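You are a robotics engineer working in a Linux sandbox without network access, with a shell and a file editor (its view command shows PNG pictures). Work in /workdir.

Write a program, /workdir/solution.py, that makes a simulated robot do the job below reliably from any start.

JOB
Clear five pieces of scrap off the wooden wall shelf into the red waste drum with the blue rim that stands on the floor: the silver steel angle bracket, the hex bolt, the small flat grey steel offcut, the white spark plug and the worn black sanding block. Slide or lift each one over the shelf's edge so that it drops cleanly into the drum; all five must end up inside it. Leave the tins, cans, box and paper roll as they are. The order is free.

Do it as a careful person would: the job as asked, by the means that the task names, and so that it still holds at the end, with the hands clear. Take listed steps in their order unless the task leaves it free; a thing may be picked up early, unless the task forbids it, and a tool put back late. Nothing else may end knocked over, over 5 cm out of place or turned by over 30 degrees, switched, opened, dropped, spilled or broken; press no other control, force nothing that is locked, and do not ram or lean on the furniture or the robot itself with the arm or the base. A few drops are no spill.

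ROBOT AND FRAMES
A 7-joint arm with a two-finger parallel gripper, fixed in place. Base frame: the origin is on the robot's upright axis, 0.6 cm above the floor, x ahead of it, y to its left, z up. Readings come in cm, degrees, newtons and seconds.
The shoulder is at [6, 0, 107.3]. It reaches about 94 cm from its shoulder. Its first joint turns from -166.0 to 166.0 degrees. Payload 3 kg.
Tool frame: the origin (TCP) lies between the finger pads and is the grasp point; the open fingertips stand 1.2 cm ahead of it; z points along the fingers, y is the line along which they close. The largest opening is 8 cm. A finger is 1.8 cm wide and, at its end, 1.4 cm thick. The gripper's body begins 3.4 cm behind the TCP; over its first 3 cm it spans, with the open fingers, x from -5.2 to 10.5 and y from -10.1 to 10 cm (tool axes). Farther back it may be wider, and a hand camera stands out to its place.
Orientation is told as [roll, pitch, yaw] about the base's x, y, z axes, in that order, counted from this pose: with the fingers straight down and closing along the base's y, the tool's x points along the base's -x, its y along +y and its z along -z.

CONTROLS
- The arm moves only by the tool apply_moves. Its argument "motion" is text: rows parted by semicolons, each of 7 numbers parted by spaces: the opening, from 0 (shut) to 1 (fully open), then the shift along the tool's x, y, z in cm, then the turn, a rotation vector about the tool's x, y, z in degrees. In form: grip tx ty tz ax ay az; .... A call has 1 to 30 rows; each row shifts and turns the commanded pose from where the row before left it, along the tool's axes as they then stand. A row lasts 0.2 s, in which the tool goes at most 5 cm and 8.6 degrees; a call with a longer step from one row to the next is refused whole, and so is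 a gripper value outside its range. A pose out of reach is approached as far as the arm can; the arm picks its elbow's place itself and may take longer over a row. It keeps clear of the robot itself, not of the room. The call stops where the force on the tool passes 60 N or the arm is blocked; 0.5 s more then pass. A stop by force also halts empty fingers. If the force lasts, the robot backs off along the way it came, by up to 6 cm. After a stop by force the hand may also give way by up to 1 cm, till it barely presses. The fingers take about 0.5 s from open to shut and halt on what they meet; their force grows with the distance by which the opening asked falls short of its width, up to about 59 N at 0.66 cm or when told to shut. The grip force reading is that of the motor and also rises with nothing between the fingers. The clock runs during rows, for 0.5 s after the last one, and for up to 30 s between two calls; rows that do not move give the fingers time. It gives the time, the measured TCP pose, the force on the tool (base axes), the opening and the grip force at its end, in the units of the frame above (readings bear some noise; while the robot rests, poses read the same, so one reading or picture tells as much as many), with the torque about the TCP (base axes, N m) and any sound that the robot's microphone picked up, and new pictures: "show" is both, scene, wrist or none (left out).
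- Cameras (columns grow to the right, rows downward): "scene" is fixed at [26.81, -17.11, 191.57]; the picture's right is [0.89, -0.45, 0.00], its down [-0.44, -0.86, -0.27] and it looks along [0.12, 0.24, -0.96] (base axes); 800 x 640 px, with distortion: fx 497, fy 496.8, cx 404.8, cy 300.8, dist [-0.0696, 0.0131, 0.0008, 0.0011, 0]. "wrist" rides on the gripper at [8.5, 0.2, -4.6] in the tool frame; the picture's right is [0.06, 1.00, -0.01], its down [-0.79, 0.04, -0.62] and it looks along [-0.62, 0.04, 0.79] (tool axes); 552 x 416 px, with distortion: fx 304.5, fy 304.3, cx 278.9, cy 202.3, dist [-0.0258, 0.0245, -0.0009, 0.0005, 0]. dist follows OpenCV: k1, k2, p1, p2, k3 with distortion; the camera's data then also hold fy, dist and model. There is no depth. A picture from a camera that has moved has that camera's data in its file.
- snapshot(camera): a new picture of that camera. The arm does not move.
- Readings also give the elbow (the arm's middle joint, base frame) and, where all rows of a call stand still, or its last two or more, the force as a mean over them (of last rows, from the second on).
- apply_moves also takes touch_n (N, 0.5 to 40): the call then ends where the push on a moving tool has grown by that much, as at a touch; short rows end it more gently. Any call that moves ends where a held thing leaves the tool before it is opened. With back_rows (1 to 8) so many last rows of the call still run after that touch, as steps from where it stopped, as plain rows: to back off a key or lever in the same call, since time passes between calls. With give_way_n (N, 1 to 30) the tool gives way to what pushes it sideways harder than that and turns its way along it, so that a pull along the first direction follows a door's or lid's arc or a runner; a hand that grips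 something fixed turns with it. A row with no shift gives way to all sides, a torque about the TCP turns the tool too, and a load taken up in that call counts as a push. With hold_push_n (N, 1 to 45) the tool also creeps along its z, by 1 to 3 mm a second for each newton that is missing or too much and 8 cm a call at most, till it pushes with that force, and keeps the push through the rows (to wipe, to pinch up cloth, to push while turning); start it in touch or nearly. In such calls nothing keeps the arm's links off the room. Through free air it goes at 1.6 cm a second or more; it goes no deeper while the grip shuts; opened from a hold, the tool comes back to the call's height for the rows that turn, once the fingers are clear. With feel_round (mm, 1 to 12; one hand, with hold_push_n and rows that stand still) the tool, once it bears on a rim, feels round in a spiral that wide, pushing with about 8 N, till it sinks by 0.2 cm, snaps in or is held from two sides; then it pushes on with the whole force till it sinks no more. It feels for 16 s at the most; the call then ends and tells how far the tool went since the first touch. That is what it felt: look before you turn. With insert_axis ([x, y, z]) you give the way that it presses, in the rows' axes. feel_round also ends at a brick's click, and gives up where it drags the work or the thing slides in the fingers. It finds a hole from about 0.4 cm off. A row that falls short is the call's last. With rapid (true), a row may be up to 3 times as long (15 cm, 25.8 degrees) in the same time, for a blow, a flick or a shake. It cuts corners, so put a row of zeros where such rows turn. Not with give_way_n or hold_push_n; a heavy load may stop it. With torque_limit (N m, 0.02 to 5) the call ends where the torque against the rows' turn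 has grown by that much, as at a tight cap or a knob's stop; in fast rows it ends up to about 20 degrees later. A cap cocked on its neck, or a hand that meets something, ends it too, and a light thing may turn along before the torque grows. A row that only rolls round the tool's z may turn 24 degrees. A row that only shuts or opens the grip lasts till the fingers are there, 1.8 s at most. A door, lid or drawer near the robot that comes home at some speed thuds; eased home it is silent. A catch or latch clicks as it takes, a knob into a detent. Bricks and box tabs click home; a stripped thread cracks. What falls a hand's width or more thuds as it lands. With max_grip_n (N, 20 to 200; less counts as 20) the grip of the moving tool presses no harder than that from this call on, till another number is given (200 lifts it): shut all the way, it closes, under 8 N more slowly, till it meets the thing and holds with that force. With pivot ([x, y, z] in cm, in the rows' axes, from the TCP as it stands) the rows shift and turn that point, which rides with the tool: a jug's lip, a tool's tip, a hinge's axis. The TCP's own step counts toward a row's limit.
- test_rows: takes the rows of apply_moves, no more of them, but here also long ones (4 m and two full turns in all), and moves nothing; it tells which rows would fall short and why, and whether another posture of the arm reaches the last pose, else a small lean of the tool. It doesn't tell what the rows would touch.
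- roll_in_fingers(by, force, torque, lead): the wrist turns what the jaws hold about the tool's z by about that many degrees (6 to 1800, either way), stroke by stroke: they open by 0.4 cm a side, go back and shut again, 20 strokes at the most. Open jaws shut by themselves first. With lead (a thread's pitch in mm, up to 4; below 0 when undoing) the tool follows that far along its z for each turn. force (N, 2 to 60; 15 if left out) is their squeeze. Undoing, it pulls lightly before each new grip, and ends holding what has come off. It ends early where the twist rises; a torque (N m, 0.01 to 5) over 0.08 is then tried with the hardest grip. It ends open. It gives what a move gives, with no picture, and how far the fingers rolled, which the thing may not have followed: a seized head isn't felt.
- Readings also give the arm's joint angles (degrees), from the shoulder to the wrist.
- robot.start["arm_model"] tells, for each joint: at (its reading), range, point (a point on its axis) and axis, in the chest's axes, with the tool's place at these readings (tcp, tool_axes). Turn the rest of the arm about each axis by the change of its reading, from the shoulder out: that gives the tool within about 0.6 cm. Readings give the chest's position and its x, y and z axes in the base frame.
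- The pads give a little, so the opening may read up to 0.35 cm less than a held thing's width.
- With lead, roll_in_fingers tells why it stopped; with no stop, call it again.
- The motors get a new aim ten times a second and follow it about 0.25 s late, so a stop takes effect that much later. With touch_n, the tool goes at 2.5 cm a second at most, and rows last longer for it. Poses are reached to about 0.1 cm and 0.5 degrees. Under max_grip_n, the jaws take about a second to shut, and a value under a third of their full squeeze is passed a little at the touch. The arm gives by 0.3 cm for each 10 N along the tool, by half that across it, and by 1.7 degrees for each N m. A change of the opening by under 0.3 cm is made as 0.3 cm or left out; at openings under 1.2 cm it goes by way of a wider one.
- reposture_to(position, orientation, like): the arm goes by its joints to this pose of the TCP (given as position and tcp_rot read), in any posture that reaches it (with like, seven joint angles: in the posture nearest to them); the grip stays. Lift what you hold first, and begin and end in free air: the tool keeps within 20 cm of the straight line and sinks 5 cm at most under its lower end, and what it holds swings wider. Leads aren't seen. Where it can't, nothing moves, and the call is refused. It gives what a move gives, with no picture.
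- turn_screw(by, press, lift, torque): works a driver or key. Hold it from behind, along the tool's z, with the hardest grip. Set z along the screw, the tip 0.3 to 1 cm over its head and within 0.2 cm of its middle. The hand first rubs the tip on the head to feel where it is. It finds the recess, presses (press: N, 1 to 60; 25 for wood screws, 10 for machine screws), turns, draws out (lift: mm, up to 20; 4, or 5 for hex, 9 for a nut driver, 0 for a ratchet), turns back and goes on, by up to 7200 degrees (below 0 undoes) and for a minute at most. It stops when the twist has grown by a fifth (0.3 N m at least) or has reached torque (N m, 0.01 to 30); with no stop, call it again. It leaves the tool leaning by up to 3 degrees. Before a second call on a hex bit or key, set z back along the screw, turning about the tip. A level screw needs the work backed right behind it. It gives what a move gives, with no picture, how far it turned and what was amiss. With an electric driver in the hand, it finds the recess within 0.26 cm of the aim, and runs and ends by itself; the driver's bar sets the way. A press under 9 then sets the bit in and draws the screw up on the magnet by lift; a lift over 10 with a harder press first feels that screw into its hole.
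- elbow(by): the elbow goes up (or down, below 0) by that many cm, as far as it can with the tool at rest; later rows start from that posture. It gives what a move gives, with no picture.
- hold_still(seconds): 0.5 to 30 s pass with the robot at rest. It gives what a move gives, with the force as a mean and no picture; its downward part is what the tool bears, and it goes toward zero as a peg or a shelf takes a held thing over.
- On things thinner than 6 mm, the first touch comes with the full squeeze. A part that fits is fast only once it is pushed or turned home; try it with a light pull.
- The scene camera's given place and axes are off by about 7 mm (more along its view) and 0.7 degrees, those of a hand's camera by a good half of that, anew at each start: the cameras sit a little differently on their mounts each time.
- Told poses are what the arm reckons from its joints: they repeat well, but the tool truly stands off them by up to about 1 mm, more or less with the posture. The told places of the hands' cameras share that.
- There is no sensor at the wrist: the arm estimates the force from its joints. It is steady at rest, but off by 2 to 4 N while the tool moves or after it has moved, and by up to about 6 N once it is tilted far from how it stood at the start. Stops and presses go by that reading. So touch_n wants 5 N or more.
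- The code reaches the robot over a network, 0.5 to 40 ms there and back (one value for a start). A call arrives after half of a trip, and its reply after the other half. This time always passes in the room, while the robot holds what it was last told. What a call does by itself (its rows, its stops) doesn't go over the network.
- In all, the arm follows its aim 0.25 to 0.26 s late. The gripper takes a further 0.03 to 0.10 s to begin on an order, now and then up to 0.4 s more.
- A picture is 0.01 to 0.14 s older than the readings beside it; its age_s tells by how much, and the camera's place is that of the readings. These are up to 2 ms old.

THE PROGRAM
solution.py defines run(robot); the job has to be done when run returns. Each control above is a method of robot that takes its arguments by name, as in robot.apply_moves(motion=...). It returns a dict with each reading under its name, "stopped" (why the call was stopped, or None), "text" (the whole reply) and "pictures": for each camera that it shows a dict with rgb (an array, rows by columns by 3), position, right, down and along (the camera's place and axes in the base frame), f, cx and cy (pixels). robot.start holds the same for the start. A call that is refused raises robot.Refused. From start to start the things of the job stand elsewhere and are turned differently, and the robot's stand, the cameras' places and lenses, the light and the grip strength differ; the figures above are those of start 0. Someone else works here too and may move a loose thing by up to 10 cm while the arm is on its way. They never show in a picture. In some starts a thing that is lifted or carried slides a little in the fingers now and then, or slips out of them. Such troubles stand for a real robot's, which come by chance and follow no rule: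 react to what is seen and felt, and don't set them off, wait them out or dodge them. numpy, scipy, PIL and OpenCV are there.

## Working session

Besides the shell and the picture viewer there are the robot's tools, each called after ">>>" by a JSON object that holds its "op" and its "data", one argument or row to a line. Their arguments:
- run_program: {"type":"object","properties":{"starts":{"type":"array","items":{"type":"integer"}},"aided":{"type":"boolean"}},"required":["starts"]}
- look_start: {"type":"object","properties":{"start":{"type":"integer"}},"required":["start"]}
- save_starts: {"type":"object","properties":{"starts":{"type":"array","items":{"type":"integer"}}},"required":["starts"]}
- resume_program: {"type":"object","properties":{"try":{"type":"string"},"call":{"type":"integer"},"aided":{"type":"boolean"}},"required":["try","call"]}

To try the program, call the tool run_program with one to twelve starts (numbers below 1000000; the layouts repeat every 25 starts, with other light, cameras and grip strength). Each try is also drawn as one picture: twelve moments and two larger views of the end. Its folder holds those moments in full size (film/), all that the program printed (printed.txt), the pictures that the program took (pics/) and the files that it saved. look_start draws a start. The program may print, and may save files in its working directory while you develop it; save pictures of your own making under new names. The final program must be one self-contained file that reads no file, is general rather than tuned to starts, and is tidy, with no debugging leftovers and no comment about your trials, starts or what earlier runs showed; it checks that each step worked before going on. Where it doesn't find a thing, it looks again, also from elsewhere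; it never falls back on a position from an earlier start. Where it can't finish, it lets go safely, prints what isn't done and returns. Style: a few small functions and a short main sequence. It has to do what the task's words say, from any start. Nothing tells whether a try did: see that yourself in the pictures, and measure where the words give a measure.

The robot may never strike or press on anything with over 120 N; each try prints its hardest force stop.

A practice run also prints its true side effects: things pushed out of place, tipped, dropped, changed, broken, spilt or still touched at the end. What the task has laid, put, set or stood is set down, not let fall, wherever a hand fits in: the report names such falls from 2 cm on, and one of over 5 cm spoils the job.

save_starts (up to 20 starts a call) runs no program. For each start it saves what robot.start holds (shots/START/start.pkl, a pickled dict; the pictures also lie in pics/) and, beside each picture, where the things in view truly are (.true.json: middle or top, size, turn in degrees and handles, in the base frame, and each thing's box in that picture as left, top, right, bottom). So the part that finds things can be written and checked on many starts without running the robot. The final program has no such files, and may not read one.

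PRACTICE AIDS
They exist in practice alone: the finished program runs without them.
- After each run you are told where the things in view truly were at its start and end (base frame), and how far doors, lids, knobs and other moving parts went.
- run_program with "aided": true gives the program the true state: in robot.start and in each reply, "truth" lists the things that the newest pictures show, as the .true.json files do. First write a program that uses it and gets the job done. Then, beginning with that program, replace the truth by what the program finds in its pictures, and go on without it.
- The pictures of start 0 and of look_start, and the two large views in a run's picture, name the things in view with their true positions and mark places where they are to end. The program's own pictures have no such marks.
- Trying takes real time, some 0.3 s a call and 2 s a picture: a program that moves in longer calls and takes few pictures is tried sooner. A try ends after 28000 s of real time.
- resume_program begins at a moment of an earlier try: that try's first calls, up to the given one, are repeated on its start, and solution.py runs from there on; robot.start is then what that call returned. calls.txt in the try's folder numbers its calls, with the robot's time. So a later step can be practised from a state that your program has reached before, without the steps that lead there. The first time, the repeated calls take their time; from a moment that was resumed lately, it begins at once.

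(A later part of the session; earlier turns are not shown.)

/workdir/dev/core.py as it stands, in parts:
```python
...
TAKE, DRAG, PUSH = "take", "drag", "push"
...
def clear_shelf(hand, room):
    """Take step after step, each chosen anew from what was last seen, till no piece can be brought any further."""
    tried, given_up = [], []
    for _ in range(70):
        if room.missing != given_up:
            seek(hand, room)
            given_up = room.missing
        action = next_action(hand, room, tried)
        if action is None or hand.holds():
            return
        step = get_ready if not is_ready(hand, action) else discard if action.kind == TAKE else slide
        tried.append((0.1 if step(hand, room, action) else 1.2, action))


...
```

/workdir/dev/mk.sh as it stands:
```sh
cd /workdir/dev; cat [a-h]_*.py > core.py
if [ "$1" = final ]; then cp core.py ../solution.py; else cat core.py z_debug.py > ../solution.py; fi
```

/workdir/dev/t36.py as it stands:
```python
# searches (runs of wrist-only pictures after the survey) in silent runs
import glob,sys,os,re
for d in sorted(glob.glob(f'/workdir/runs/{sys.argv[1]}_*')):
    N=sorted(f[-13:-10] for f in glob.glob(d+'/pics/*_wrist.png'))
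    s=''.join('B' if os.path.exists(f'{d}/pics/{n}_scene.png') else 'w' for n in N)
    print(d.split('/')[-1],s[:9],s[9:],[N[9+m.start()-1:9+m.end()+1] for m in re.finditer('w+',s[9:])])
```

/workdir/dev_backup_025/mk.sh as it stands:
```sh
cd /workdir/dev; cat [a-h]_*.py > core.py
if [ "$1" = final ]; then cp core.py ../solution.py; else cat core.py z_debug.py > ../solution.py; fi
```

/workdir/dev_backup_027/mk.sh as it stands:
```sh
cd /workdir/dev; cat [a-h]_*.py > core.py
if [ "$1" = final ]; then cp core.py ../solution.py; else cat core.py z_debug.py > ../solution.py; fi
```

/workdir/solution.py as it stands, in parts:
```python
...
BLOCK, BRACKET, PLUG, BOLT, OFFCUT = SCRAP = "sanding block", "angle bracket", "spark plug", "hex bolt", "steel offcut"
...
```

```bash
cd /workdir && cat > dev/y_force.py <<'E'

_lost=[0]
_pick=pick_up
def pick_up(hand, room, action):
    ok=_pick(hand, room, action)
    if action.name==PLUG and _lost[0]<3:
        _lost[0]+=1
        return False
    return ok
_lo=locate_shelf
_na=next_action
def next_action(hand, room, tried):
    if PLUG not in room.left: return None
    return _na(hand, room, tried)
E
cat dev/final_051.py dev/y_force.py dev/z_debug.py > solution.py
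```

```text
(no output)
```

>>> {"op": "run_program", "data": {
  "starts": [23],
  "aided": true
}}

```text
start 23: the program ran to its end; ended at 1114 s after 631 calls; force stops 0; side effects: none; picture: runs/055_start23/film.png
truly, at the start (base frame, cm): steel bracket middle [77.8, 11.1, 95.1], turned 43.0 degrees; waste drum middle [44.1, 2.3, 27.7], turned 50.0 degrees; hex bolt middle [58.7, 24.6, 93.4], turned -48.0 degrees; steel offcut middle [69.1, 14.4, 92.8], turned -161.0 degrees; spark plug middle [47.3, 41.4, 93.4], turned -40.0 degrees; sanding block middle [23.7, 58.0, 94.3], turned 159.0 degrees; seam sealer tin middle [37.5, 50.7, 99.6], turned -44.0 degrees; combination spanner middle [43.3, 68.7, 128.6], turned 50.0 degrees; combination spanner middle [39.1, 72.2, 129.1], turned -129.0 degrees; cavity wax can middle [52.2, 52.0, 102.6], turned -80.0 degrees; zinc spray can middle [40.6, 65.3, 102.6], turned -35.0 degrees; combination spanner middle [34.9, 75.8, 129.6], turned -132.0 degrees; abrasive discs box middle [59.1, 41.5, 106.1], turned -15.0 degrees; combination spanner middle [30.7, 79.4, 130.1], turned 141.0 degrees; drive belt middle [40.4, 69.6, 151.5], turned -41.0 degrees; combination spanner middle [26.6, 83.0, 130.5], turned -41.0 degrees
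truly, at the end (base frame, cm): steel bracket middle [37.2, -3.2, 3.6], turned -23.0 degrees; waste drum middle [44.1, 2.2, 27.7], turned 50.0 degrees; hex bolt middle [57.3, 6.0, 2.2], turned 80.0 degrees; steel offcut middle [47.4, 14.6, 1.5], turned 104.0 degrees; spark plug middle [36.1, 5.4, 2.2], turned 163.0 degrees; sanding block middle [41.8, 4.7, 3.1], turned 95.0 degrees; primer can middle [69.8, 32.8, 102.6], turned -39.0 degrees; abrasive discs box middle [59.1, 41.5, 106.1], turned -15.0 degrees
! c127 stopped: the held thing left the tool; the commanded pose is now the measured one
! failed c128 discard take angle bracket
! seek ended c153 {'spark plug': (77.0, 12.2)} missing ['angle bracket']
! failed c184 discard take spark plug
! seek ended c211 {'spark plug': (79.1, 6.6)} missing ['angle bracket']
! failed c225 discard take spark plug
! seek ended c253 {'spark plug': (78.9, 6.6)} missing ['angle bracket']
! failed c358 discard take spark plug
! seek ended c384 {'spark plug': (81.7, 5.0)} missing ['angle bracket']
! seek ended c628 {} missing ['angle bracket']
Not done: not known to be in the drum: angle bracket
```

```bash
cd /workdir && d=$(ls -d runs/*_start23 | tail -1); grep "^STEP.*spark" $d/debug.txt | cut -c1-140; python - <<'E'
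def sub(f,a,b):
    s=open(f).read(); assert s.count(a)==1,(f,a,s.count(a)); open(f,'w').write(s.replace(a,b))
sub('dev/h_main.py','''        tried.append((0.1 if step(hand, room, action) else 1.2, action))
''','''        worked = step(hand, room, action)
        if worked and step is slide:
            # The piece lies in a new place, where earlier grasps say nothing about it.
            tried = [(weight, old) for weight, old in tried if (old.name, old.kind) != (action.name, TAKE)]
        tried.append((0.1 if worked else 1.2, action))
''')
E
sh dev/mk.sh; cat dev/core.py dev/y_force.py dev/z_debug.py > solution.py
```

```text
STEP t2.4 drag spark plug cost 4.0 at [5.5 1.4 2.9] z [0.04 0.  ] cam -157 gap 8.0 spare 2.7 SHIFT [ 2.05 -5.64]
STEP t2.3 drag spark plug cost 3.9 at [5.5 1.5 2.8] z [0.03 0.01] cam -155 gap 8.0 spare 2.8 SHIFT [ 2.05 -5.64]
STEP t0.1 take spark plug cost 0.3 at [ 1.  -0.   1.3] z [-0.01  0.12] cam -85 gap 3.6 spare 2.7 
STEP t0.1 take spark plug cost 0.3 at [1.  0.  1.3] z [-0.01  0.12] cam -85 gap 3.6 spare 2.9 
STEP t0.1 take spark plug cost 0.5 at [1.  0.  1.3] z [-0.01  0.12] cam 96 gap 3.6 spare 2.3 
STEP t0.1 take spark plug cost 0.4 at [1.  0.  1.3] z [-0.01  0.12] cam 95 gap 3.6 spare 2.4 
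STEP t1.7 drag spark plug cost 2.6 at [0.9 0.7 3. ] z [-0.02  0.2 ] cam -83 gap 0.0 spare 3.5 SHIFT [ 2.6 -1.5]
STEP t1.7 drag spark plug cost 2.7 at [0.9 0.7 3. ] z [-0.02  0.2 ] cam -82 gap 0.0 spare 3.6 SHIFT [ 2.6 -1.5]
STEP t1.5 drag spark plug cost 2.5 at [0.9 0.7 2.9] z [-0.02  0.17] cam -80 gap 0.0 spare 4.0 SHIFT [-2.95 -0.52]
STEP t1.2 drag spark plug cost 2.7 at [0.9 0.7 3. ] z [-0.01  0.17] cam -80 gap 0.0 spare 4.6 SHIFT [2.95 0.52]
STEP t1.5 drag spark plug cost 2.6 at [0.9 0.7 2.9] z [-0.02  0.12] cam -81 gap 0.0 spare 3.6 SHIFT [-2.95 -0.52]
STEP t1.3 drag spark plug cost 2.7 at [ 1.  -0.7  2.9] z [-0.02  0.12] cam -80 gap 0.0 spare 4.0 SHIFT [2.95 0.52]
STEP t1.5 drag spark plug cost 2.6 at [ 1.  -0.7  2.9] z [-0.02  0.11] cam -81 gap 0.0 spare 3.7 SHIFT [-2.95 -0.52]
STEP t1.5 drag spark plug cost 2.6 at [ 1.  -0.7  2.9] z [-0.03  0.1 ] cam -81 gap 0.0 spare 3.6 SHIFT [ 2.95 -0.52]
STEP t1.4 take spark plug cost 0.1 at [ 1.1 -0.   1.2] z [0. 0.] cam -85 gap 3.6 spare 3.8 
STEP t1.4 drag spark plug cost 2.6 at [1.7 0.2 2.9] z [0.1  0.03] cam -161 gap 0.0 spare 3.6 SHIFT [-2.95  0.52]
STEP t1.5 drag spark plug cost 2.6 at [1.7 0.2 2.8] z [0.05 0.02] cam -160 gap 0.0 spare 3.9 SHIFT [-2.95  0.52]
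STEP t1.5 drag spark plug cost 2.6 at [1.7 0.2 2.9] z [0.05 0.02] cam -160 gap 0.0 spare 3.4 SHIFT [ 2.95 -0.52]
STEP t1.4 drag spark plug cost 2.7 at [1.7 0.2 2.9] z [0.05 0.02] cam -162 gap 0.0 spare 3.6 SHIFT [-2.95  0.52]
STEP t1.5 drag spark plug cost 2.6 at [1.7 0.2 2.8] z [0.01 0.  ] cam -159 gap 0.0 spare 3.7 SHIFT [ 2.95 -0.52]
STEP t1.4 drag spark plug cost 2.7 at [1.7 0.3 2.8] z [-0.02 -0.03] cam -153 gap 0.0 spare 3.9 SHIFT [-2.95  0.52]
STEP t1.5 drag spark plug cost 2.7 at [1.7 0.2 2.9] z [-0.06 -0.03] cam -152 gap 0.0 spare 3.2 SHIFT [ 2.95 -0.52]
STEP t1.5 drag spark plug cost 2.7 at [1.7 0.3 2.8] z [-0.03 -0.02] cam -150 gap 0.0 spare 3.8 SHIFT [-2.95 -0.52]
STEP t1.3 drag spark plug cost 2.8 at [1.7 0.3 2.8] z [-0.01 -0.01] cam -152 gap 0.0 spare 3.1 SHIFT [2.95 0.52]
STEP t1.7 drag spark plug cost 2.6 at [1.7 0.2 2.8] z [-0.02 -0.01] cam -155 gap 0.0 spare 3.5 SHIFT [-2.95 -0.52]
STEP t1.8 drag spark plug cost 2.6 at [1.7 0.2 2.9] z [-0.06 -0.03] cam -154 gap 0.0 spare 3.5 SHIFT [ 2.95 -0.52]
STEP t1.9 drag spark plug cost 2.6 at [1.7 0.2 2.8] z [ 0.02 -0.  ] cam -158 gap 0.0 spare 3.7 SHIFT [-2.95  0.52]
STEP t1.7 drag spark plug cost 2.7 at [1.7 0.2 2.9] z [0.1  0.03] cam -162 gap 0.0 spare 3.4 SHIFT [ 2.95 -0.52]
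STEP t1.6 drag spark plug cost 2.7 at [1.7 0.2 2.9] z [0.08 0.02] cam -162 gap 0.0 spare 3.6 SHIFT [-2.95  0.52]
STEP t1.8 drag spark plug cost 2.7 at [1.7 0.2 2.9] z [0.14 0.03] cam -167 gap 0.0 spare 3.6 SHIFT [ 2.95 -0.52]
STEP t2.0 drag spark plug cost 2.6 at [1.7 0.3 2.9] z [0.08 0.02] cam -163 gap 0.0 spare 3.5 SHIFT [-2.95 -0.52]
STEP t1.5 take spark plug cost 0.3 at [ 1.  -0.   1.4] z [-0.    0.24] cam 91 gap 3.6 spare 3.4 
STEP t1.5 take spark plug cost 0.3 at [1.  0.  1.4] z [-0.01  0.24] cam 93 gap 3.6 spare 3.4 
```

>>> {"op": "run_program", "data": {
  "starts": [23],
  "aided": true
}}

```text
start 23: the program ran to its end; ended at 526 s after 250 calls; force stops 0; side effects: none; picture: runs/056_start23/film.png
truly, at the start (base frame, cm): steel bracket middle [77.8, 11.1, 95.1], turned 43.0 degrees; waste drum middle [44.1, 2.3, 27.7], turned 50.0 degrees; hex bolt middle [58.7, 24.6, 93.4], turned -48.0 degrees; steel offcut middle [69.1, 14.4, 92.8], turned -161.0 degrees; spark plug middle [47.3, 41.4, 93.4], turned -40.0 degrees; sanding block middle [23.7, 58.0, 94.3], turned 159.0 degrees; seam sealer tin middle [37.5, 50.7, 99.6], turned -44.0 degrees; combination spanner middle [43.3, 68.7, 128.6], turned 50.0 degrees; combination spanner middle [39.1, 72.2, 129.1], turned -129.0 degrees; cavity wax can middle [52.2, 52.0, 102.6], turned -80.0 degrees; zinc spray can middle [40.6, 65.3, 102.6], turned -35.0 degrees; combination spanner middle [34.9, 75.8, 129.6], turned -132.0 degrees; abrasive discs box middle [59.1, 41.5, 106.1], turned -15.0 degrees; combination spanner middle [30.7, 79.4, 130.1], turned 141.0 degrees; drive belt middle [40.4, 69.6, 151.5], turned -41.0 degrees; combination spanner middle [26.6, 83.0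, 130.5], turned -41.0 degrees
truly, at the end (base frame, cm): steel bracket middle [50.1, 7.1, 3.6], turned -84.0 degrees; waste drum middle [44.1, 2.3, 27.7], turned 50.0 degrees; hex bolt middle [47.0, -12.1, 2.2], turned 11.0 degrees; steel offcut middle [57.9, 4.7, 1.5], turned -130.0 degrees; spark plug middle [45.8, 4.3, 2.2], turned 15.0 degrees; sanding block middle [40.5, 4.5, 3.1], turned 99.0 degrees; primer can middle [69.8, 32.8, 102.6], turned -39.0 degrees; abrasive discs box middle [59.1, 41.5, 106.1], turned -15.0 degrees
! failed c169 discard take spark plug
! seek ended c175 {'spark plug': (79.2, 6.6)} missing []
! failed c189 discard take spark plug
! seek ended c197 {'spark plug': (79.1, 6.5)} missing []
! failed c223 discard take spark plug
! seek ended c228 {'spark plug': (81.7, 5.3)} missing []
```

```bash
cd /workdir && d=$(ls -d runs/*_start23 | tail -1); grep "^STEP.*spark" $d/debug.txt | cut -c1-140; awk '/^STEP/{p=($0~/spark plug/)} p' $d/debug.txt | cut -c1-170 | sed -n 8,22p; sh dev/mk.sh final; diff solution.py dev/final_051.py
```

```text
STEP t3.0 drag spark plug cost 4.0 at [5.4 1.7 2.9] z [0.05 0.01] cam -153 gap 8.0 spare 2.5 SHIFT [ 2.05 -5.64]
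STEP t2.6 drag spark plug cost 3.9 at [5.5 1.5 2.9] z [ 0.03 -0.01] cam -155 gap 8.0 spare 2.7 SHIFT [ 2.05 -5.64]
STEP t0.1 take spark plug cost 0.3 at [ 1.  -0.   1.3] z [-0.01  0.12] cam -85 gap 3.6 spare 2.8 
STEP t0.1 take spark plug cost 0.3 at [1.  0.  1.3] z [-0.01  0.12] cam -84 gap 3.6 spare 2.9 
STEP t0.1 take spark plug cost 0.8 at [ 1.1 -0.   1.2] z [0. 0.] cam 97 gap 3.6 spare 1.7 
STEP t0.1 take spark plug cost 0.4 at [ 1.  -0.   1.3] z [-0.01  0.12] cam 96 gap 3.6 spare 2.4 
STEP t1.9 drag spark plug cost 2.6 at [0.8 0.7 3. ] z [-0.05  0.27] cam -80 gap 0.0 spare 4.3 SHIFT [ 2.6 -1.5]
STEP t2.0 drag spark plug cost 2.6 at [0.9 0.7 3. ] z [-0.03  0.24] cam -81 gap 0.0 spare 4.1 SHIFT [ 2.6 -1.5]
STEP t0.1 take spark plug cost 0.2 at [ 1.  -0.   1.4] z [-0.02  0.24] cam -84 gap 3.6 spare 4.9 
STEP t0.1 take spark plug cost 0.2 at [ 1.1 -0.   1.2] z [0. 0.] cam -84 gap 3.6 spare 3.3 
STEP t0.1 take spark plug cost 0.2 at [ 1.1 -0.   1.2] z [0. 0.] cam -84 gap 3.6 spare 3.3 
 c142 t330.2 rows2 {'show': 'both'} [79.15  6.85  8.46] F [-0.8, 0.1, -2.0] gap 8.0 0.1  
REFRESH t0.3 ['spark plug d=[-0.17  0.01 -0.05] agree 0.97 err [-0.08 -0.11]', 'angle bracket gone']
STEP t2.6 drag spark plug cost 3.9 at [5.5 1.5 2.9] z [ 0.03 -0.01] cam -155 gap 8.0 spare 2.7 SHIFT [ 2.05 -5.64]
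 c143 t333.9 rows1 {'touch_n': 10} [78.77  6.75  8.37] F [-1.3, 0.2, 0.9] gap 8.0 0.0  
 c144 t336.3 rows9 {'touch_n': 10} [78.93  6.64  3.99] F [-1.4, -0.5, -0.3] gap 8.0 0.1  
 c145 t337.2 rows2 {'touch_n': 10} [79.07  6.79  3.42] F [0.2, 0.1, 1.4] gap 8.0 0.1  
 c146 t339.7 rows11 {'touch_n': 6} [79.16  6.81  2.97] F [-1.8, -0.1, 0.3] gap 8.0 0.1 stopped in row 10: TOUCH 
 c147 t340.4 rows1  [79.09  6.83  2.93] F [-0.8, 0.5, 3.3] gap 7.98 0.0  
 c148 t341.2 rows1  [79.12  6.83  2.9 ] F [-1.1, 0.7, 7.2] gap 7.98 0.0  
 c149 t341.9 rows1  [79.11  6.88  2.88] F [-3.0, 0.1, 10.9] gap 7.98 0.0  
 c150 t345.0 rows13 {'touch_n': 20} [81.13  1.32  2.88] F [-1.9, 4.4, 8.2] gap 8.0 0.1  
 c151 t345.8 rows1  [81.14  1.14  3.17] F [-1.4, 0.1, -1.2] gap 8.0 0.1  
 c152 t346.9 rows3  [81.14  1.13  3.19] F [-1.5, 0.0, -1.0] gap 8.0 0.1  
 c153 t347.6 rows1  [81.14  1.13  4.01] F [-0.6, -0.1, -0.8] gap 8.0 0.1  
 c154 t349.2 rows5  [81.04  1.13  8.38] F [-1.1, -0.6, -1.4] gap 8.0 0.1  
1271,1275c1271
<         worked = step(hand, room, action)
<         if worked and step is slide:
<             # The piece lies in a new place, where earlier grasps say nothing about it.
<             tried = [(weight, old) for weight, old in tried if (old.name, old.kind) != (action.name, TAKE)]
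<         tried.append((0.1 if worked else 1.2, action))
---
>         tried.append((0.1 if step(hand, room, action) else 1.2, action))
```

```bash
cd /workdir && cp solution.py dev/final_057.py && grep -c "development only\|_lost" solution.py; tail -32 solution.py
```

```text
0
            given_up = room.missing
        action = next_action(hand, room, tried)
        if action is None or hand.holds():
            return
        step = get_ready if not is_ready(hand, action) else discard if action.kind == TAKE else slide
        worked = step(hand, room, action)
        if worked and step is slide:
            # The piece lies in a new place, where earlier grasps say nothing about it.
            tried = [(weight, old) for weight, old in tried if (old.name, old.kind) != (action.name, TAKE)]
        tried.append((0.1 if worked else 1.2, action))


def rest(hand, room):
    """Leave the hand open in free air, high over the drum."""
    u, v, w = local(room.drum[:3] * [1, 1, 0], room.shelf)
    view_from(hand, room, ((u, min(v, -14), 25), (u, v, w), INWARD), "none")
    if over_drum(room, hand.position):
        hand.grip(8)


def run(robot):
    hand = Hand(robot)
    room = survey(hand)
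    if room is None:
        print("Not done: the shelf or the drum was not found, so nothing was touched.")
        return
    for _ in range(2):
        clear_shelf(hand, room)
        rest(hand, room)
        if not room.left:
            return
    print("Not done: not known to be in the drum:", ", ".join(room.left))
```

>>> {"op": "run_program", "data": {
  "starts": [136,137,138,139,140,141,142,143,144,145,146,147]
}}

```text
start 136: the program ran to its end; ended at 438 s after 204 calls; force stops 0; side effects: none; picture: runs/057_start136/film.png
truly, at the start (base frame, cm): steel bracket middle [76.6, 0.6, 93.9], turned -30.0 degrees; waste drum middle [39.2, -29.2, 26.3], turned 151.0 degrees; hex bolt middle [57.2, 22.1, 92.3], turned -62.0 degrees; steel offcut middle [59.0, 15.1, 91.5], turned -83.0 degrees; spark plug middle [40.4, 33.0, 92.2], turned -44.0 degrees; sanding block middle [20.3, 62.0, 93.1], turned 30.0 degrees; primer can middle [68.9, 31.0, 101.4], turned -59.0 degrees; abrasive discs box middle [57.3, 37.8, 104.9], turned -43.0 degrees; masking paper roll middle [85.1, 21.3, 127.4], turned -72.0 degrees
truly, at the end (base frame, cm): steel bracket middle [38.2, -23.0, 2.6], turned -42.0 degrees; waste drum middle [39.2, -29.2, 26.3], turned 151.0 degrees; hex bolt middle [38.0, -14.1, 1.0], turned -149.0 degrees; steel offcut middle [50.7, -26.1, 0.3], turned 154.0 degrees; spark plug middle [33.2, -29.2, 0.9], turned -95.0 degrees; sanding block middle [64.0, 27.4, 95.2], turned -76.0 degrees
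Not done: not known to be in the drum: sanding block

start 137: the program ran to its end; ended at 307 s after 125 calls; force stops 0; side effects: none; picture: runs/057_start137/film.png
truly, at the start (base frame, cm): steel bracket middle [77.7, 0.8, 93.9], turned -169.0 degrees; waste drum middle [40.5, -18.0, 30.8], turned -33.0 degrees; hex bolt middle [58.0, 17.9, 92.3], turned -38.0 degrees; steel offcut middle [34.9, 34.5, 91.6], turned 168.0 degrees; spark plug middle [41.6, 29.2, 92.2], turned -45.0 degrees; sanding block middle [21.9, 53.0, 93.1], turned -58.0 degrees; abrasive discs box middle [60.7, 32.2, 104.9], turned -78.0 degrees; masking paper roll middle [90.2, 12.4, 127.4], turned -28.0 degrees; primer can middle [73.4, 31.1, 101.4], turned -22.0 degrees; cavity wax can middle [53.5, 43.4, 101.4], turned 3.0 degrees
truly, at the end (base frame, cm): steel bracket middle [35.3, -18.7, 2.8], turned 105.0 degrees; waste drum middle [40.5, -18.0, 30.8], turned -33.0 degrees; hex bolt middle [52.3, -25.5, 1.2], turned 114.0 degrees; steel offcut middle [51.4, -17.5, 0.5], turned -171.0 degrees; spark plug middle [51.5, -8.2, 1.1], turned -140.0 degrees; sanding block middle [38.7, -11.7, 4.4], turned -114.0 degrees

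start 138: the program ran to its end; ended at 359 s after 149 calls; force stops 0; side effects: none; picture: runs/057_start138/film.png
truly, at the start (base frame, cm): steel bracket middle [90.9, 0.7, 95.2], turned 84.0 degrees; waste drum middle [40.9, -18.8, 31.1], turned -68.0 degrees; hex bolt middle [71.1, 15.8, 93.6], turned -38.0 degrees; steel offcut middle [89.5, 19.4, 92.9], turned -110.0 degrees; spark plug middle [55.2, 30.3, 93.5], turned -48.0 degrees; sanding block middle [34.2, 60.7, 94.4], turned -147.0 degrees; abrasive discs box middle [71.1, 33.4, 106.2], turned -107.0 degrees; seam sealer tin middle [57.3, 44.5, 99.7], turned -63.0 degrees; primer can middle [81.4, 24.3, 102.7], turned 8.0 degrees
truly, at the end (base frame, cm): steel bracket middle [32.6, -15.7, 4.1], turned -166.0 degrees; waste drum middle [40.9, -18.8, 31.1], turned -68.0 degrees; hex bolt middle [42.2, -4.0, 3.7], turned 119.0 degrees; steel offcut middle [96.5, 19.7, 92.9], turned -107.0 degrees; spark plug middle [51.6, -13.8, 2.4], turned -164.0 degrees; sanding block middle [44.4, -17.6, 3.3], turned 55.0 degrees
Not done: not known to be in the drum: steel offcut

start 139: the program ran to its end; ended at 369 s after 155 calls; force stops 0; side effects: none; picture: runs/057_start139/film.png
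truly, at the start (base frame, cm): steel bracket middle [82.5, 0.6, 94.3], turned 78.0 degrees; waste drum middle [50.8, -19.7, 28.6], turned -54.0 degrees; hex bolt middle [65.0, 23.6, 92.7], turned -62.0 degrees; steel offcut middle [79.8, 24.7, 92.0], turned -58.0 degrees; spark plug middle [48.8, 34.9, 92.6], turned -48.0 degrees; sanding block middle [31.1, 66.0, 93.5], turned 74.0 degrees; seam sealer tin middle [48.5, 47.1, 98.8], turned -8.0 degrees; zinc spray can middle [41.5, 67.8, 101.8], turned -85.0 degrees
truly, at the end (base frame, cm): steel bracket middle [48.1, -14.6, 3.1], turned 15.0 degrees; waste drum middle [50.8, -19.7, 28.6], turned -54.0 degrees; hex bolt middle [43.7, -34.1, 1.5], turned 71.0 degrees; steel offcut middle [52.9, -23.1, 4.4], turned -61.0 degrees; spark plug middle [48.2, -29.1, 1.4], turned -41.0 degrees; sanding block middle [52.7, -21.3, 2.6], turned -24.0 degrees

start 140: the program ran to its end; ended at 307 s after 121 calls; force stops 0; side effects: none; picture: runs/057_start140/film.png
truly, at the start (base frame, cm): steel bracket middle [94.0, 6.0, 94.9], turned -174.0 degrees; waste drum middle [42.4, -24.0, 27.3], turned -145.0 degrees; hex bolt middle [77.4, 2.9, 93.3], turned -35.0 degrees; steel offcut middle [73.6, 12.8, 92.6], turned 104.0 degrees; spark plug middle [58.7, 14.8, 93.2], turned -42.0 degrees; sanding block middle [37.7, 43.6, 94.1], turned -140.0 degrees; abrasive discs box middle [77.2, 23.9, 105.9], turned -79.0 degrees; seam sealer tin middle [52.6, 30.9, 99.4], turned 11.0 degrees; primer can middle [87.4, 14.9, 102.4], turned -47.0 degrees
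truly, at the end (base frame, cm): steel bracket middle [36.4, -32.1, 3.7], turned 180.0 degrees; waste drum middle [42.4, -24.0, 27.3], turned -145.0 degrees; hex bolt middle [36.7, -27.4, 2.0], turned -104.0 degrees; steel offcut middle [35.0, -18.0, 1.3], turned -121.0 degrees; spark plug middle [44.5, -29.3, 2.0], turned 63.0 degrees; sanding block middle [51.0, -21.6, 2.9], turned 14.0 degrees

start 141: the program ran to its end; ended at 333 s after 137 calls; force stops 0; side effects: none; picture: runs/057_start141/film.png
truly, at the start (base frame, cm): steel bracket middle [82.2, 10.9, 95.3], turned 96.0 degrees; waste drum middle [44.5, 10.4, 32.0], turned 45.0 degrees; hex bolt middle [66.6, 23.9, 93.7], turned -55.0 degrees; steel offcut middle [62.9, 20.7, 93.0], turned 100.0 degrees; spark plug middle [56.4, 41.4, 93.6], turned -46.0 degrees; sanding block middle [30.0, 70.7, 94.5], turned 150.0 degrees; seam sealer tin middle [51.4, 53.9, 99.8], turned -96.0 degrees; combination spanner middle [50.7, 73.1, 129.3], turned -134.0 degrees; combination spanner middle [54.5, 69.1, 128.8], turned 45.0 degrees; combination spanner middle [46.9, 77.0, 129.8], turned -137.0 degrees; zinc spray can middle [48.0, 68.9, 102.8], turned -72.0 degrees; combination spanner middle [43.1, 81.0, 130.3], turned 135.0 degrees
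truly, at the end (base frame, cm): steel bracket middle [42.1, 23.5, 4.2], turned 15.0 degrees; waste drum middle [44.4, 10.4, 32.0], turned 45.0 degrees; hex bolt middle [48.0, -4.1, 2.5], turned -94.0 degrees; steel offcut middle [54.7, 17.9, 1.8], turned -25.0 degrees; spark plug middle [49.8, 10.3, 5.9], turned -76.0 degrees; sanding block middle [46.3, 11.1, 3.4], turned -17.0 degrees; abrasive discs box middle [73.0, 43.6, 106.3], turned -45.0 degrees; primer can middle [81.1, 36.8, 102.8], turned -80.0 degrees; seam sealer tin middle [51.4, 53.9, 99.8], turned -96.0 degrees; cavity wax can middle [65.9, 52.4, 102.8], turned -5.0 degrees

start 142: the program ran to its end; ended at 339 s after 143 calls; force stops 0; side effects: none; picture: runs/057_start142/film.png
truly, at the start (base frame, cm): steel bracket middle [56.7, -61.9, 94.9], turned 108.0 degrees; waste drum middle [32.5, -45.1, 28.2], turned 107.0 degrees; hex bolt middle [56.6, -38.4, 93.3], turned -80.0 degrees; steel offcut middle [49.7, -50.2, 92.6], turned -103.0 degrees; spark plug middle [63.4, -18.0, 93.2], turned -96.0 degrees; sanding block middle [76.9, 17.4, 94.1], turned 98.0 degrees
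truly, at the end (base frame, cm): steel bracket middle [32.3, -39.7, 3.7], turned -36.0 degrees; waste drum middle [32.5, -45.1, 28.2], turned 107.0 degrees; steel offcut middle [17.7, -43.6, 1.4], turned -134.0 degrees; spark plug middle [39.4, -35.1, 2.0], turned -74.0 degrees; sanding block middle [23.0, -45.1, 4.2], turned 106.0 degrees; primer can middle [71.5, -38.9, 102.4], turned -108.0 degrees; abrasive discs box middle [69.7, -27.9, 105.9], turned -78.0 degrees; masking paper roll middle [71.3, -64.4, 128.4], turned -73.0 degrees

start 143: the program ran to its end; ended at 365 s after 157 calls; force stops 0; side effects: none; picture: runs/057_start143/film.png
truly, at the start (base frame, cm): steel bracket middle [58.7, 21.8, 93.5], turned -132.0 degrees; waste drum middle [47.2, 0.2, 27.3], turned -75.0 degrees; hex bolt middle [66.7, 19.3, 91.9], turned -52.0 degrees; steel offcut middle [73.1, 23.3, 91.2], turned -150.0 degrees; spark plug middle [50.5, 31.4, 91.8], turned -50.0 degrees; sanding block middle [39.5, 70.8, 92.7], turned 117.0 degrees; seam sealer tin middle [47.8, 43.3, 98.0], turned -90.0 degrees; cavity wax can middle [62.9, 44.3, 101.0], turned -84.0 degrees; abrasive discs box middle [72.0, 36.1, 104.5], turned -34.0 degrees; zinc spray can middle [43.9, 58.9, 101.0], turned -53.0 degrees; combination spanner middle [57.0, 64.5, 127.0], turned 41.0 degrees; primer can middle [80.7, 26.8, 101.0], turned -53.0 degrees; combination spanner middle [53.5, 68.7, 127.5], turned -138.0 degrees; combination spanner middle [49.9, 72.9, 128.0], turned -141.0 degrees
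truly, at the end (base frame, cm): steel bracket middle [45.9, 4.4, 2.3], turned -127.0 degrees; waste drum middle [47.2, 0.2, 27.3], turned -75.0 degrees; hex bolt middle [57.0, -7.6, 0.7], turned -21.0 degrees; steel offcut middle [51.7, 13.2, -0.1], turned -163.0 degrees; spark plug middle [50.7, 0.6, 0.6], turned -6.0 degrees; sanding block middle [36.6, 7.7, 1.5], turned 50.0 degrees; primer can middle [80.7, 26.8, 101.0], turned -53.0 degrees; abrasive discs box middle [72.0, 36.1, 104.5], turned -34.0 degrees; seam sealer tin middle [47.8, 43.3, 98.0], turned -90.0 degrees; cavity wax can middle [62.9, 44.3, 101.0], turned -84.0 degrees

start 144: the program ran to its end; ended at 333 s after 139 calls; force stops 0; side effects: none; picture: runs/057_start144/film.png
truly, at the start (base frame, cm): steel bracket middle [85.8, -1.5, 94.9], turned 167.0 degrees; waste drum middle [38.0, -22.8, 28.2], turned -180.0 degrees; hex bolt middle [71.9, 10.1, 93.3], turned -34.0 degrees; steel offcut middle [73.3, 19.8, 92.6], turned 74.0 degrees; spark plug middle [56.5, 24.9, 93.2], turned -51.0 degrees; sanding block middle [35.0, 54.8, 94.1], turned -96.0 degrees; zinc spray can middle [49.0, 50.9, 102.4], turned -92.0 degrees; seam sealer tin middle [55.3, 35.3, 99.4], turned -81.0 degrees
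truly, at the end (base frame, cm): steel bracket middle [33.6, -24.6, 3.7], turned 90.0 degrees; waste drum middle [38.0, -22.8, 28.2], turned -180.0 degrees; hex bolt middle [40.5, -36.9, 2.1], turned -154.0 degrees; steel offcut middle [25.1, -26.2, 1.4], turned -164.0 degrees; spark plug middle [30.4, -16.6, 2.0], turned -82.0 degrees; sanding block middle [43.2, -23.9, 2.9], turned 98.0 degrees

start 145: the program ran to its end; ended at 342 s after 148 calls; force stops 0; side effects: none; picture: runs/057_start145/film.png
truly, at the start (base frame, cm): steel bracket middle [75.0, 8.5, 95.2], turned 3.0 degrees; waste drum middle [48.8, -7.5, 28.1], turned 29.0 degrees; hex bolt middle [61.5, 20.0, 93.6], turned -43.0 degrees; steel offcut middle [69.1, 23.0, 92.9], turned -82.0 degrees; spark plug middle [46.5, 33.9, 93.5], turned -49.0 degrees; sanding block middle [35.2, 71.0, 94.4], turned 14.0 degrees; seam sealer tin middle [48.3, 50.0, 99.7], turned -51.0 degrees; abrasive discs box middle [69.1, 40.1, 106.2], turned -37.0 degrees; zinc spray can middle [38.5, 59.6, 102.7], turned -16.0 degrees; cavity wax can middle [62.0, 52.6, 102.7], turned -81.0 degrees; primer can middle [74.6, 30.1, 102.7], turned -65.0 degrees; combination spanner middle [52.8, 67.1, 128.7], turned 41.0 degrees
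truly, at the end (base frame, cm): steel bracket middle [42.3, -9.4, 4.0], turned -38.0 degrees; waste drum middle [48.8, -7.5, 28.1], turned 29.0 degrees; hex bolt middle [34.7, -5.2, 2.4], turned -107.0 degrees; steel offcut middle [45.1, 4.4, 1.6], turned 4.0 degrees; spark plug middle [47.7, 5.6, 2.3], turned -118.0 degrees; sanding block middle [48.9, -2.4, 3.2], turned 154.0 degrees; primer can middle [74.6, 30.1, 102.7], turned -65.0 degrees

start 146: the program ran to its end; ended at 443 s after 214 calls; force stops 0; side effects: none; picture: runs/057_start146/film.png
truly, at the start (base frame, cm): steel bracket middle [78.1, 6.2, 93.8], turned 136.0 degrees; waste drum middle [60.0, 9.5, 26.2], turned 172.0 degrees; hex bolt middle [65.3, 16.7, 92.2], turned -56.0 degrees; steel offcut middle [55.8, 23.3, 91.4], turned -94.0 degrees; spark plug middle [55.4, 35.1, 92.1], turned -49.0 degrees; sanding block middle [25.9, 62.3, 93.0], turned 18.0 degrees; stone chip tin middle [19.0, 74.5, 94.8], turned -88.0 degrees; zinc spray can middle [46.8, 64.6, 101.3], turned -37.0 degrees; seam sealer tin middle [53.1, 46.2, 98.3], turned -70.0 degrees; combination spanner middle [48.6, 71.2, 128.3], turned -142.0 degrees; combination spanner middle [52.1, 67.0, 127.8], turned -138.0 degrees; combination spanner middle [45.1, 75.4, 128.7], turned 131.0 degrees; combination spanner middle [55.7, 62.8, 127.3], turned 40.0 degrees; combination spanner middle [41.6, 79.7, 129.2], turned -50.0 degrees
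truly, at the end (base frame, cm): steel bracket middle [55.8, 12.9, 2.5], turned -67.0 degrees; waste drum middle [60.0, 9.5, 26.2], turned 172.0 degrees; hex bolt middle [68.8, 7.4, 1.0], turned 117.0 degrees; steel offcut middle [69.3, 6.8, 0.2], turned -36.0 degrees; spark plug middle [59.8, 25.4, 0.8], turned 77.0 degrees; sanding block middle [64.3, -1.9, 3.4], turned -9.0 degrees; primer can middle [79.2, 23.3, 101.3], turned -30.0 degrees; abrasive discs box middle [69.4, 33.7, 104.8], turned -58.0 degrees; cavity wax can middle [66.5, 44.3, 101.3], turned -12.0 degrees; seam sealer tin middle [53.1, 46.2, 98.3], turned -70.0 degrees; masking paper roll middle [92.5, 11.2, 127.3], turned -50.0 degrees

start 147: the program ran to its end; ended at 312 s after 123 calls; force stops 0; side effects: none; picture: runs/057_start147/film.png
truly, at the start (base frame, cm): steel bracket middle [91.0, -15.8, 94.6], turned -169.0 degrees; waste drum middle [32.8, -31.2, 31.2], turned 160.0 degrees; hex bolt middle [66.9, 4.9, 93.1], turned -47.0 degrees; steel offcut middle [81.7, 7.2, 92.3], turned 114.0 degrees; spark plug middle [50.3, 15.5, 92.9], turned -42.0 degrees; sanding block middle [27.6, 47.8, 93.8], turned -172.0 degrees; zinc spray can middle [38.5, 39.9, 102.1], turned -29.0 degrees; combination spanner middle [47.9, 53.0, 128.6], turned -130.0 degrees; combination spanner middle [52.0, 49.3, 128.1], turned 49.0 degrees; combination spanner middle [43.8, 56.6, 129.1], turned -133.0 degrees; seam sealer tin middle [50.0, 34.0, 99.1], turned -44.0 degrees; combination spanner middle [39.6, 60.2, 129.6], turned 140.0 degrees; combination spanner middle [35.5, 63.9, 130.1], turned -42.0 degrees; cavity wax can middle [61.9, 34.6, 102.1], turned -32.0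 degrees; combination spanner middle [31.4, 67.5, 130.6], turned -146.0 degrees; stone chip tin middle [21.3, 59.3, 95.6], turned -47.0 degrees
truly, at the end (base frame, cm): steel bracket middle [91.0, -15.8, 94.6], turned -169.0 degrees; waste drum middle [32.8, -31.2, 31.2], turned 160.0 degrees; hex bolt middle [38.9, -18.2, 1.9], turned 172.0 degrees; steel offcut middle [24.9, -36.8, 1.1], turned 117.0 degrees; spark plug middle [20.1, -36.0, 1.8], turned -10.0 degrees; sanding block middle [31.4, -34.7, 2.7], turned -90.0 degrees
Not done: not known to be in the drum: angle bracket
```

```bash
cd /workdir; python dev/t36.py 057 | cut -c1-110; cat > dev/ws.py <<'E'
import sys,glob
from PIL import Image, ImageDraw
run,a,b,n=sys.argv[1],int(sys.argv[2]),int(sys.argv[3]),int(sys.argv[4])
F=sorted(glob.glob(f'/workdir/runs/{run}/pics/*_wrist.png'))[a:b]
w=1500//n; h=w*416//552
W=Image.new('RGB',(n*w,((len(F)+n-1)//n)*h))
for i,f in enumerate(F):
    im=Image.open(f).resize((w,h)); ImageDraw.Draw(im).text((3,3),f[-13:-10],fill=(255,255,0)); W.paste(im,(i%n*w,i//n*h))
W.save(sys.argv[5])
E
python dev/ws.py 057_start147 2 34 6 /tmp/a.png
```

```text
057_start136 BBwBwBwBw BBBBBBBwwwwwwwwwwBwwwwwwwwwwBBwwwwwwwwww [['104', '121', '124', '126', '128', '131', '1
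057_start137 BBwBwBwBw BBBBBBBBBB []
057_start138 BBwBwBwBw BBBBBwwBBBBBBBww [['079', '093', '095', '101'], ['162', '164', '166']]
057_start139 BBwBwBwBw BBBBBBBBBBBBBBBB []
057_start140 BBwBwBwBw BBBBBBBBBB []
057_start141 BBwBwBwBw BBBBBBBBBBBB []
057_start142 BBwBwBwBw BBBBBBBBBBBB []
057_start143 BBwBwBwBw BBBBBBBBBBBBB []
057_start144 BBwBwBwBw BBBBBBBBBwwBB [['128', '139', '141', '145']]
057_start145 BBwBwBwBw BBBBBBBBBBBBB []
057_start146 BBwBwBwBw BBBBBBBBwwBBBBwwBBBwwBB [['119', '129', '132', '140'], ['170', '180', '182', '187'], ['
057_start147 BBwBwBwBw BBBBBBBBBB []
```

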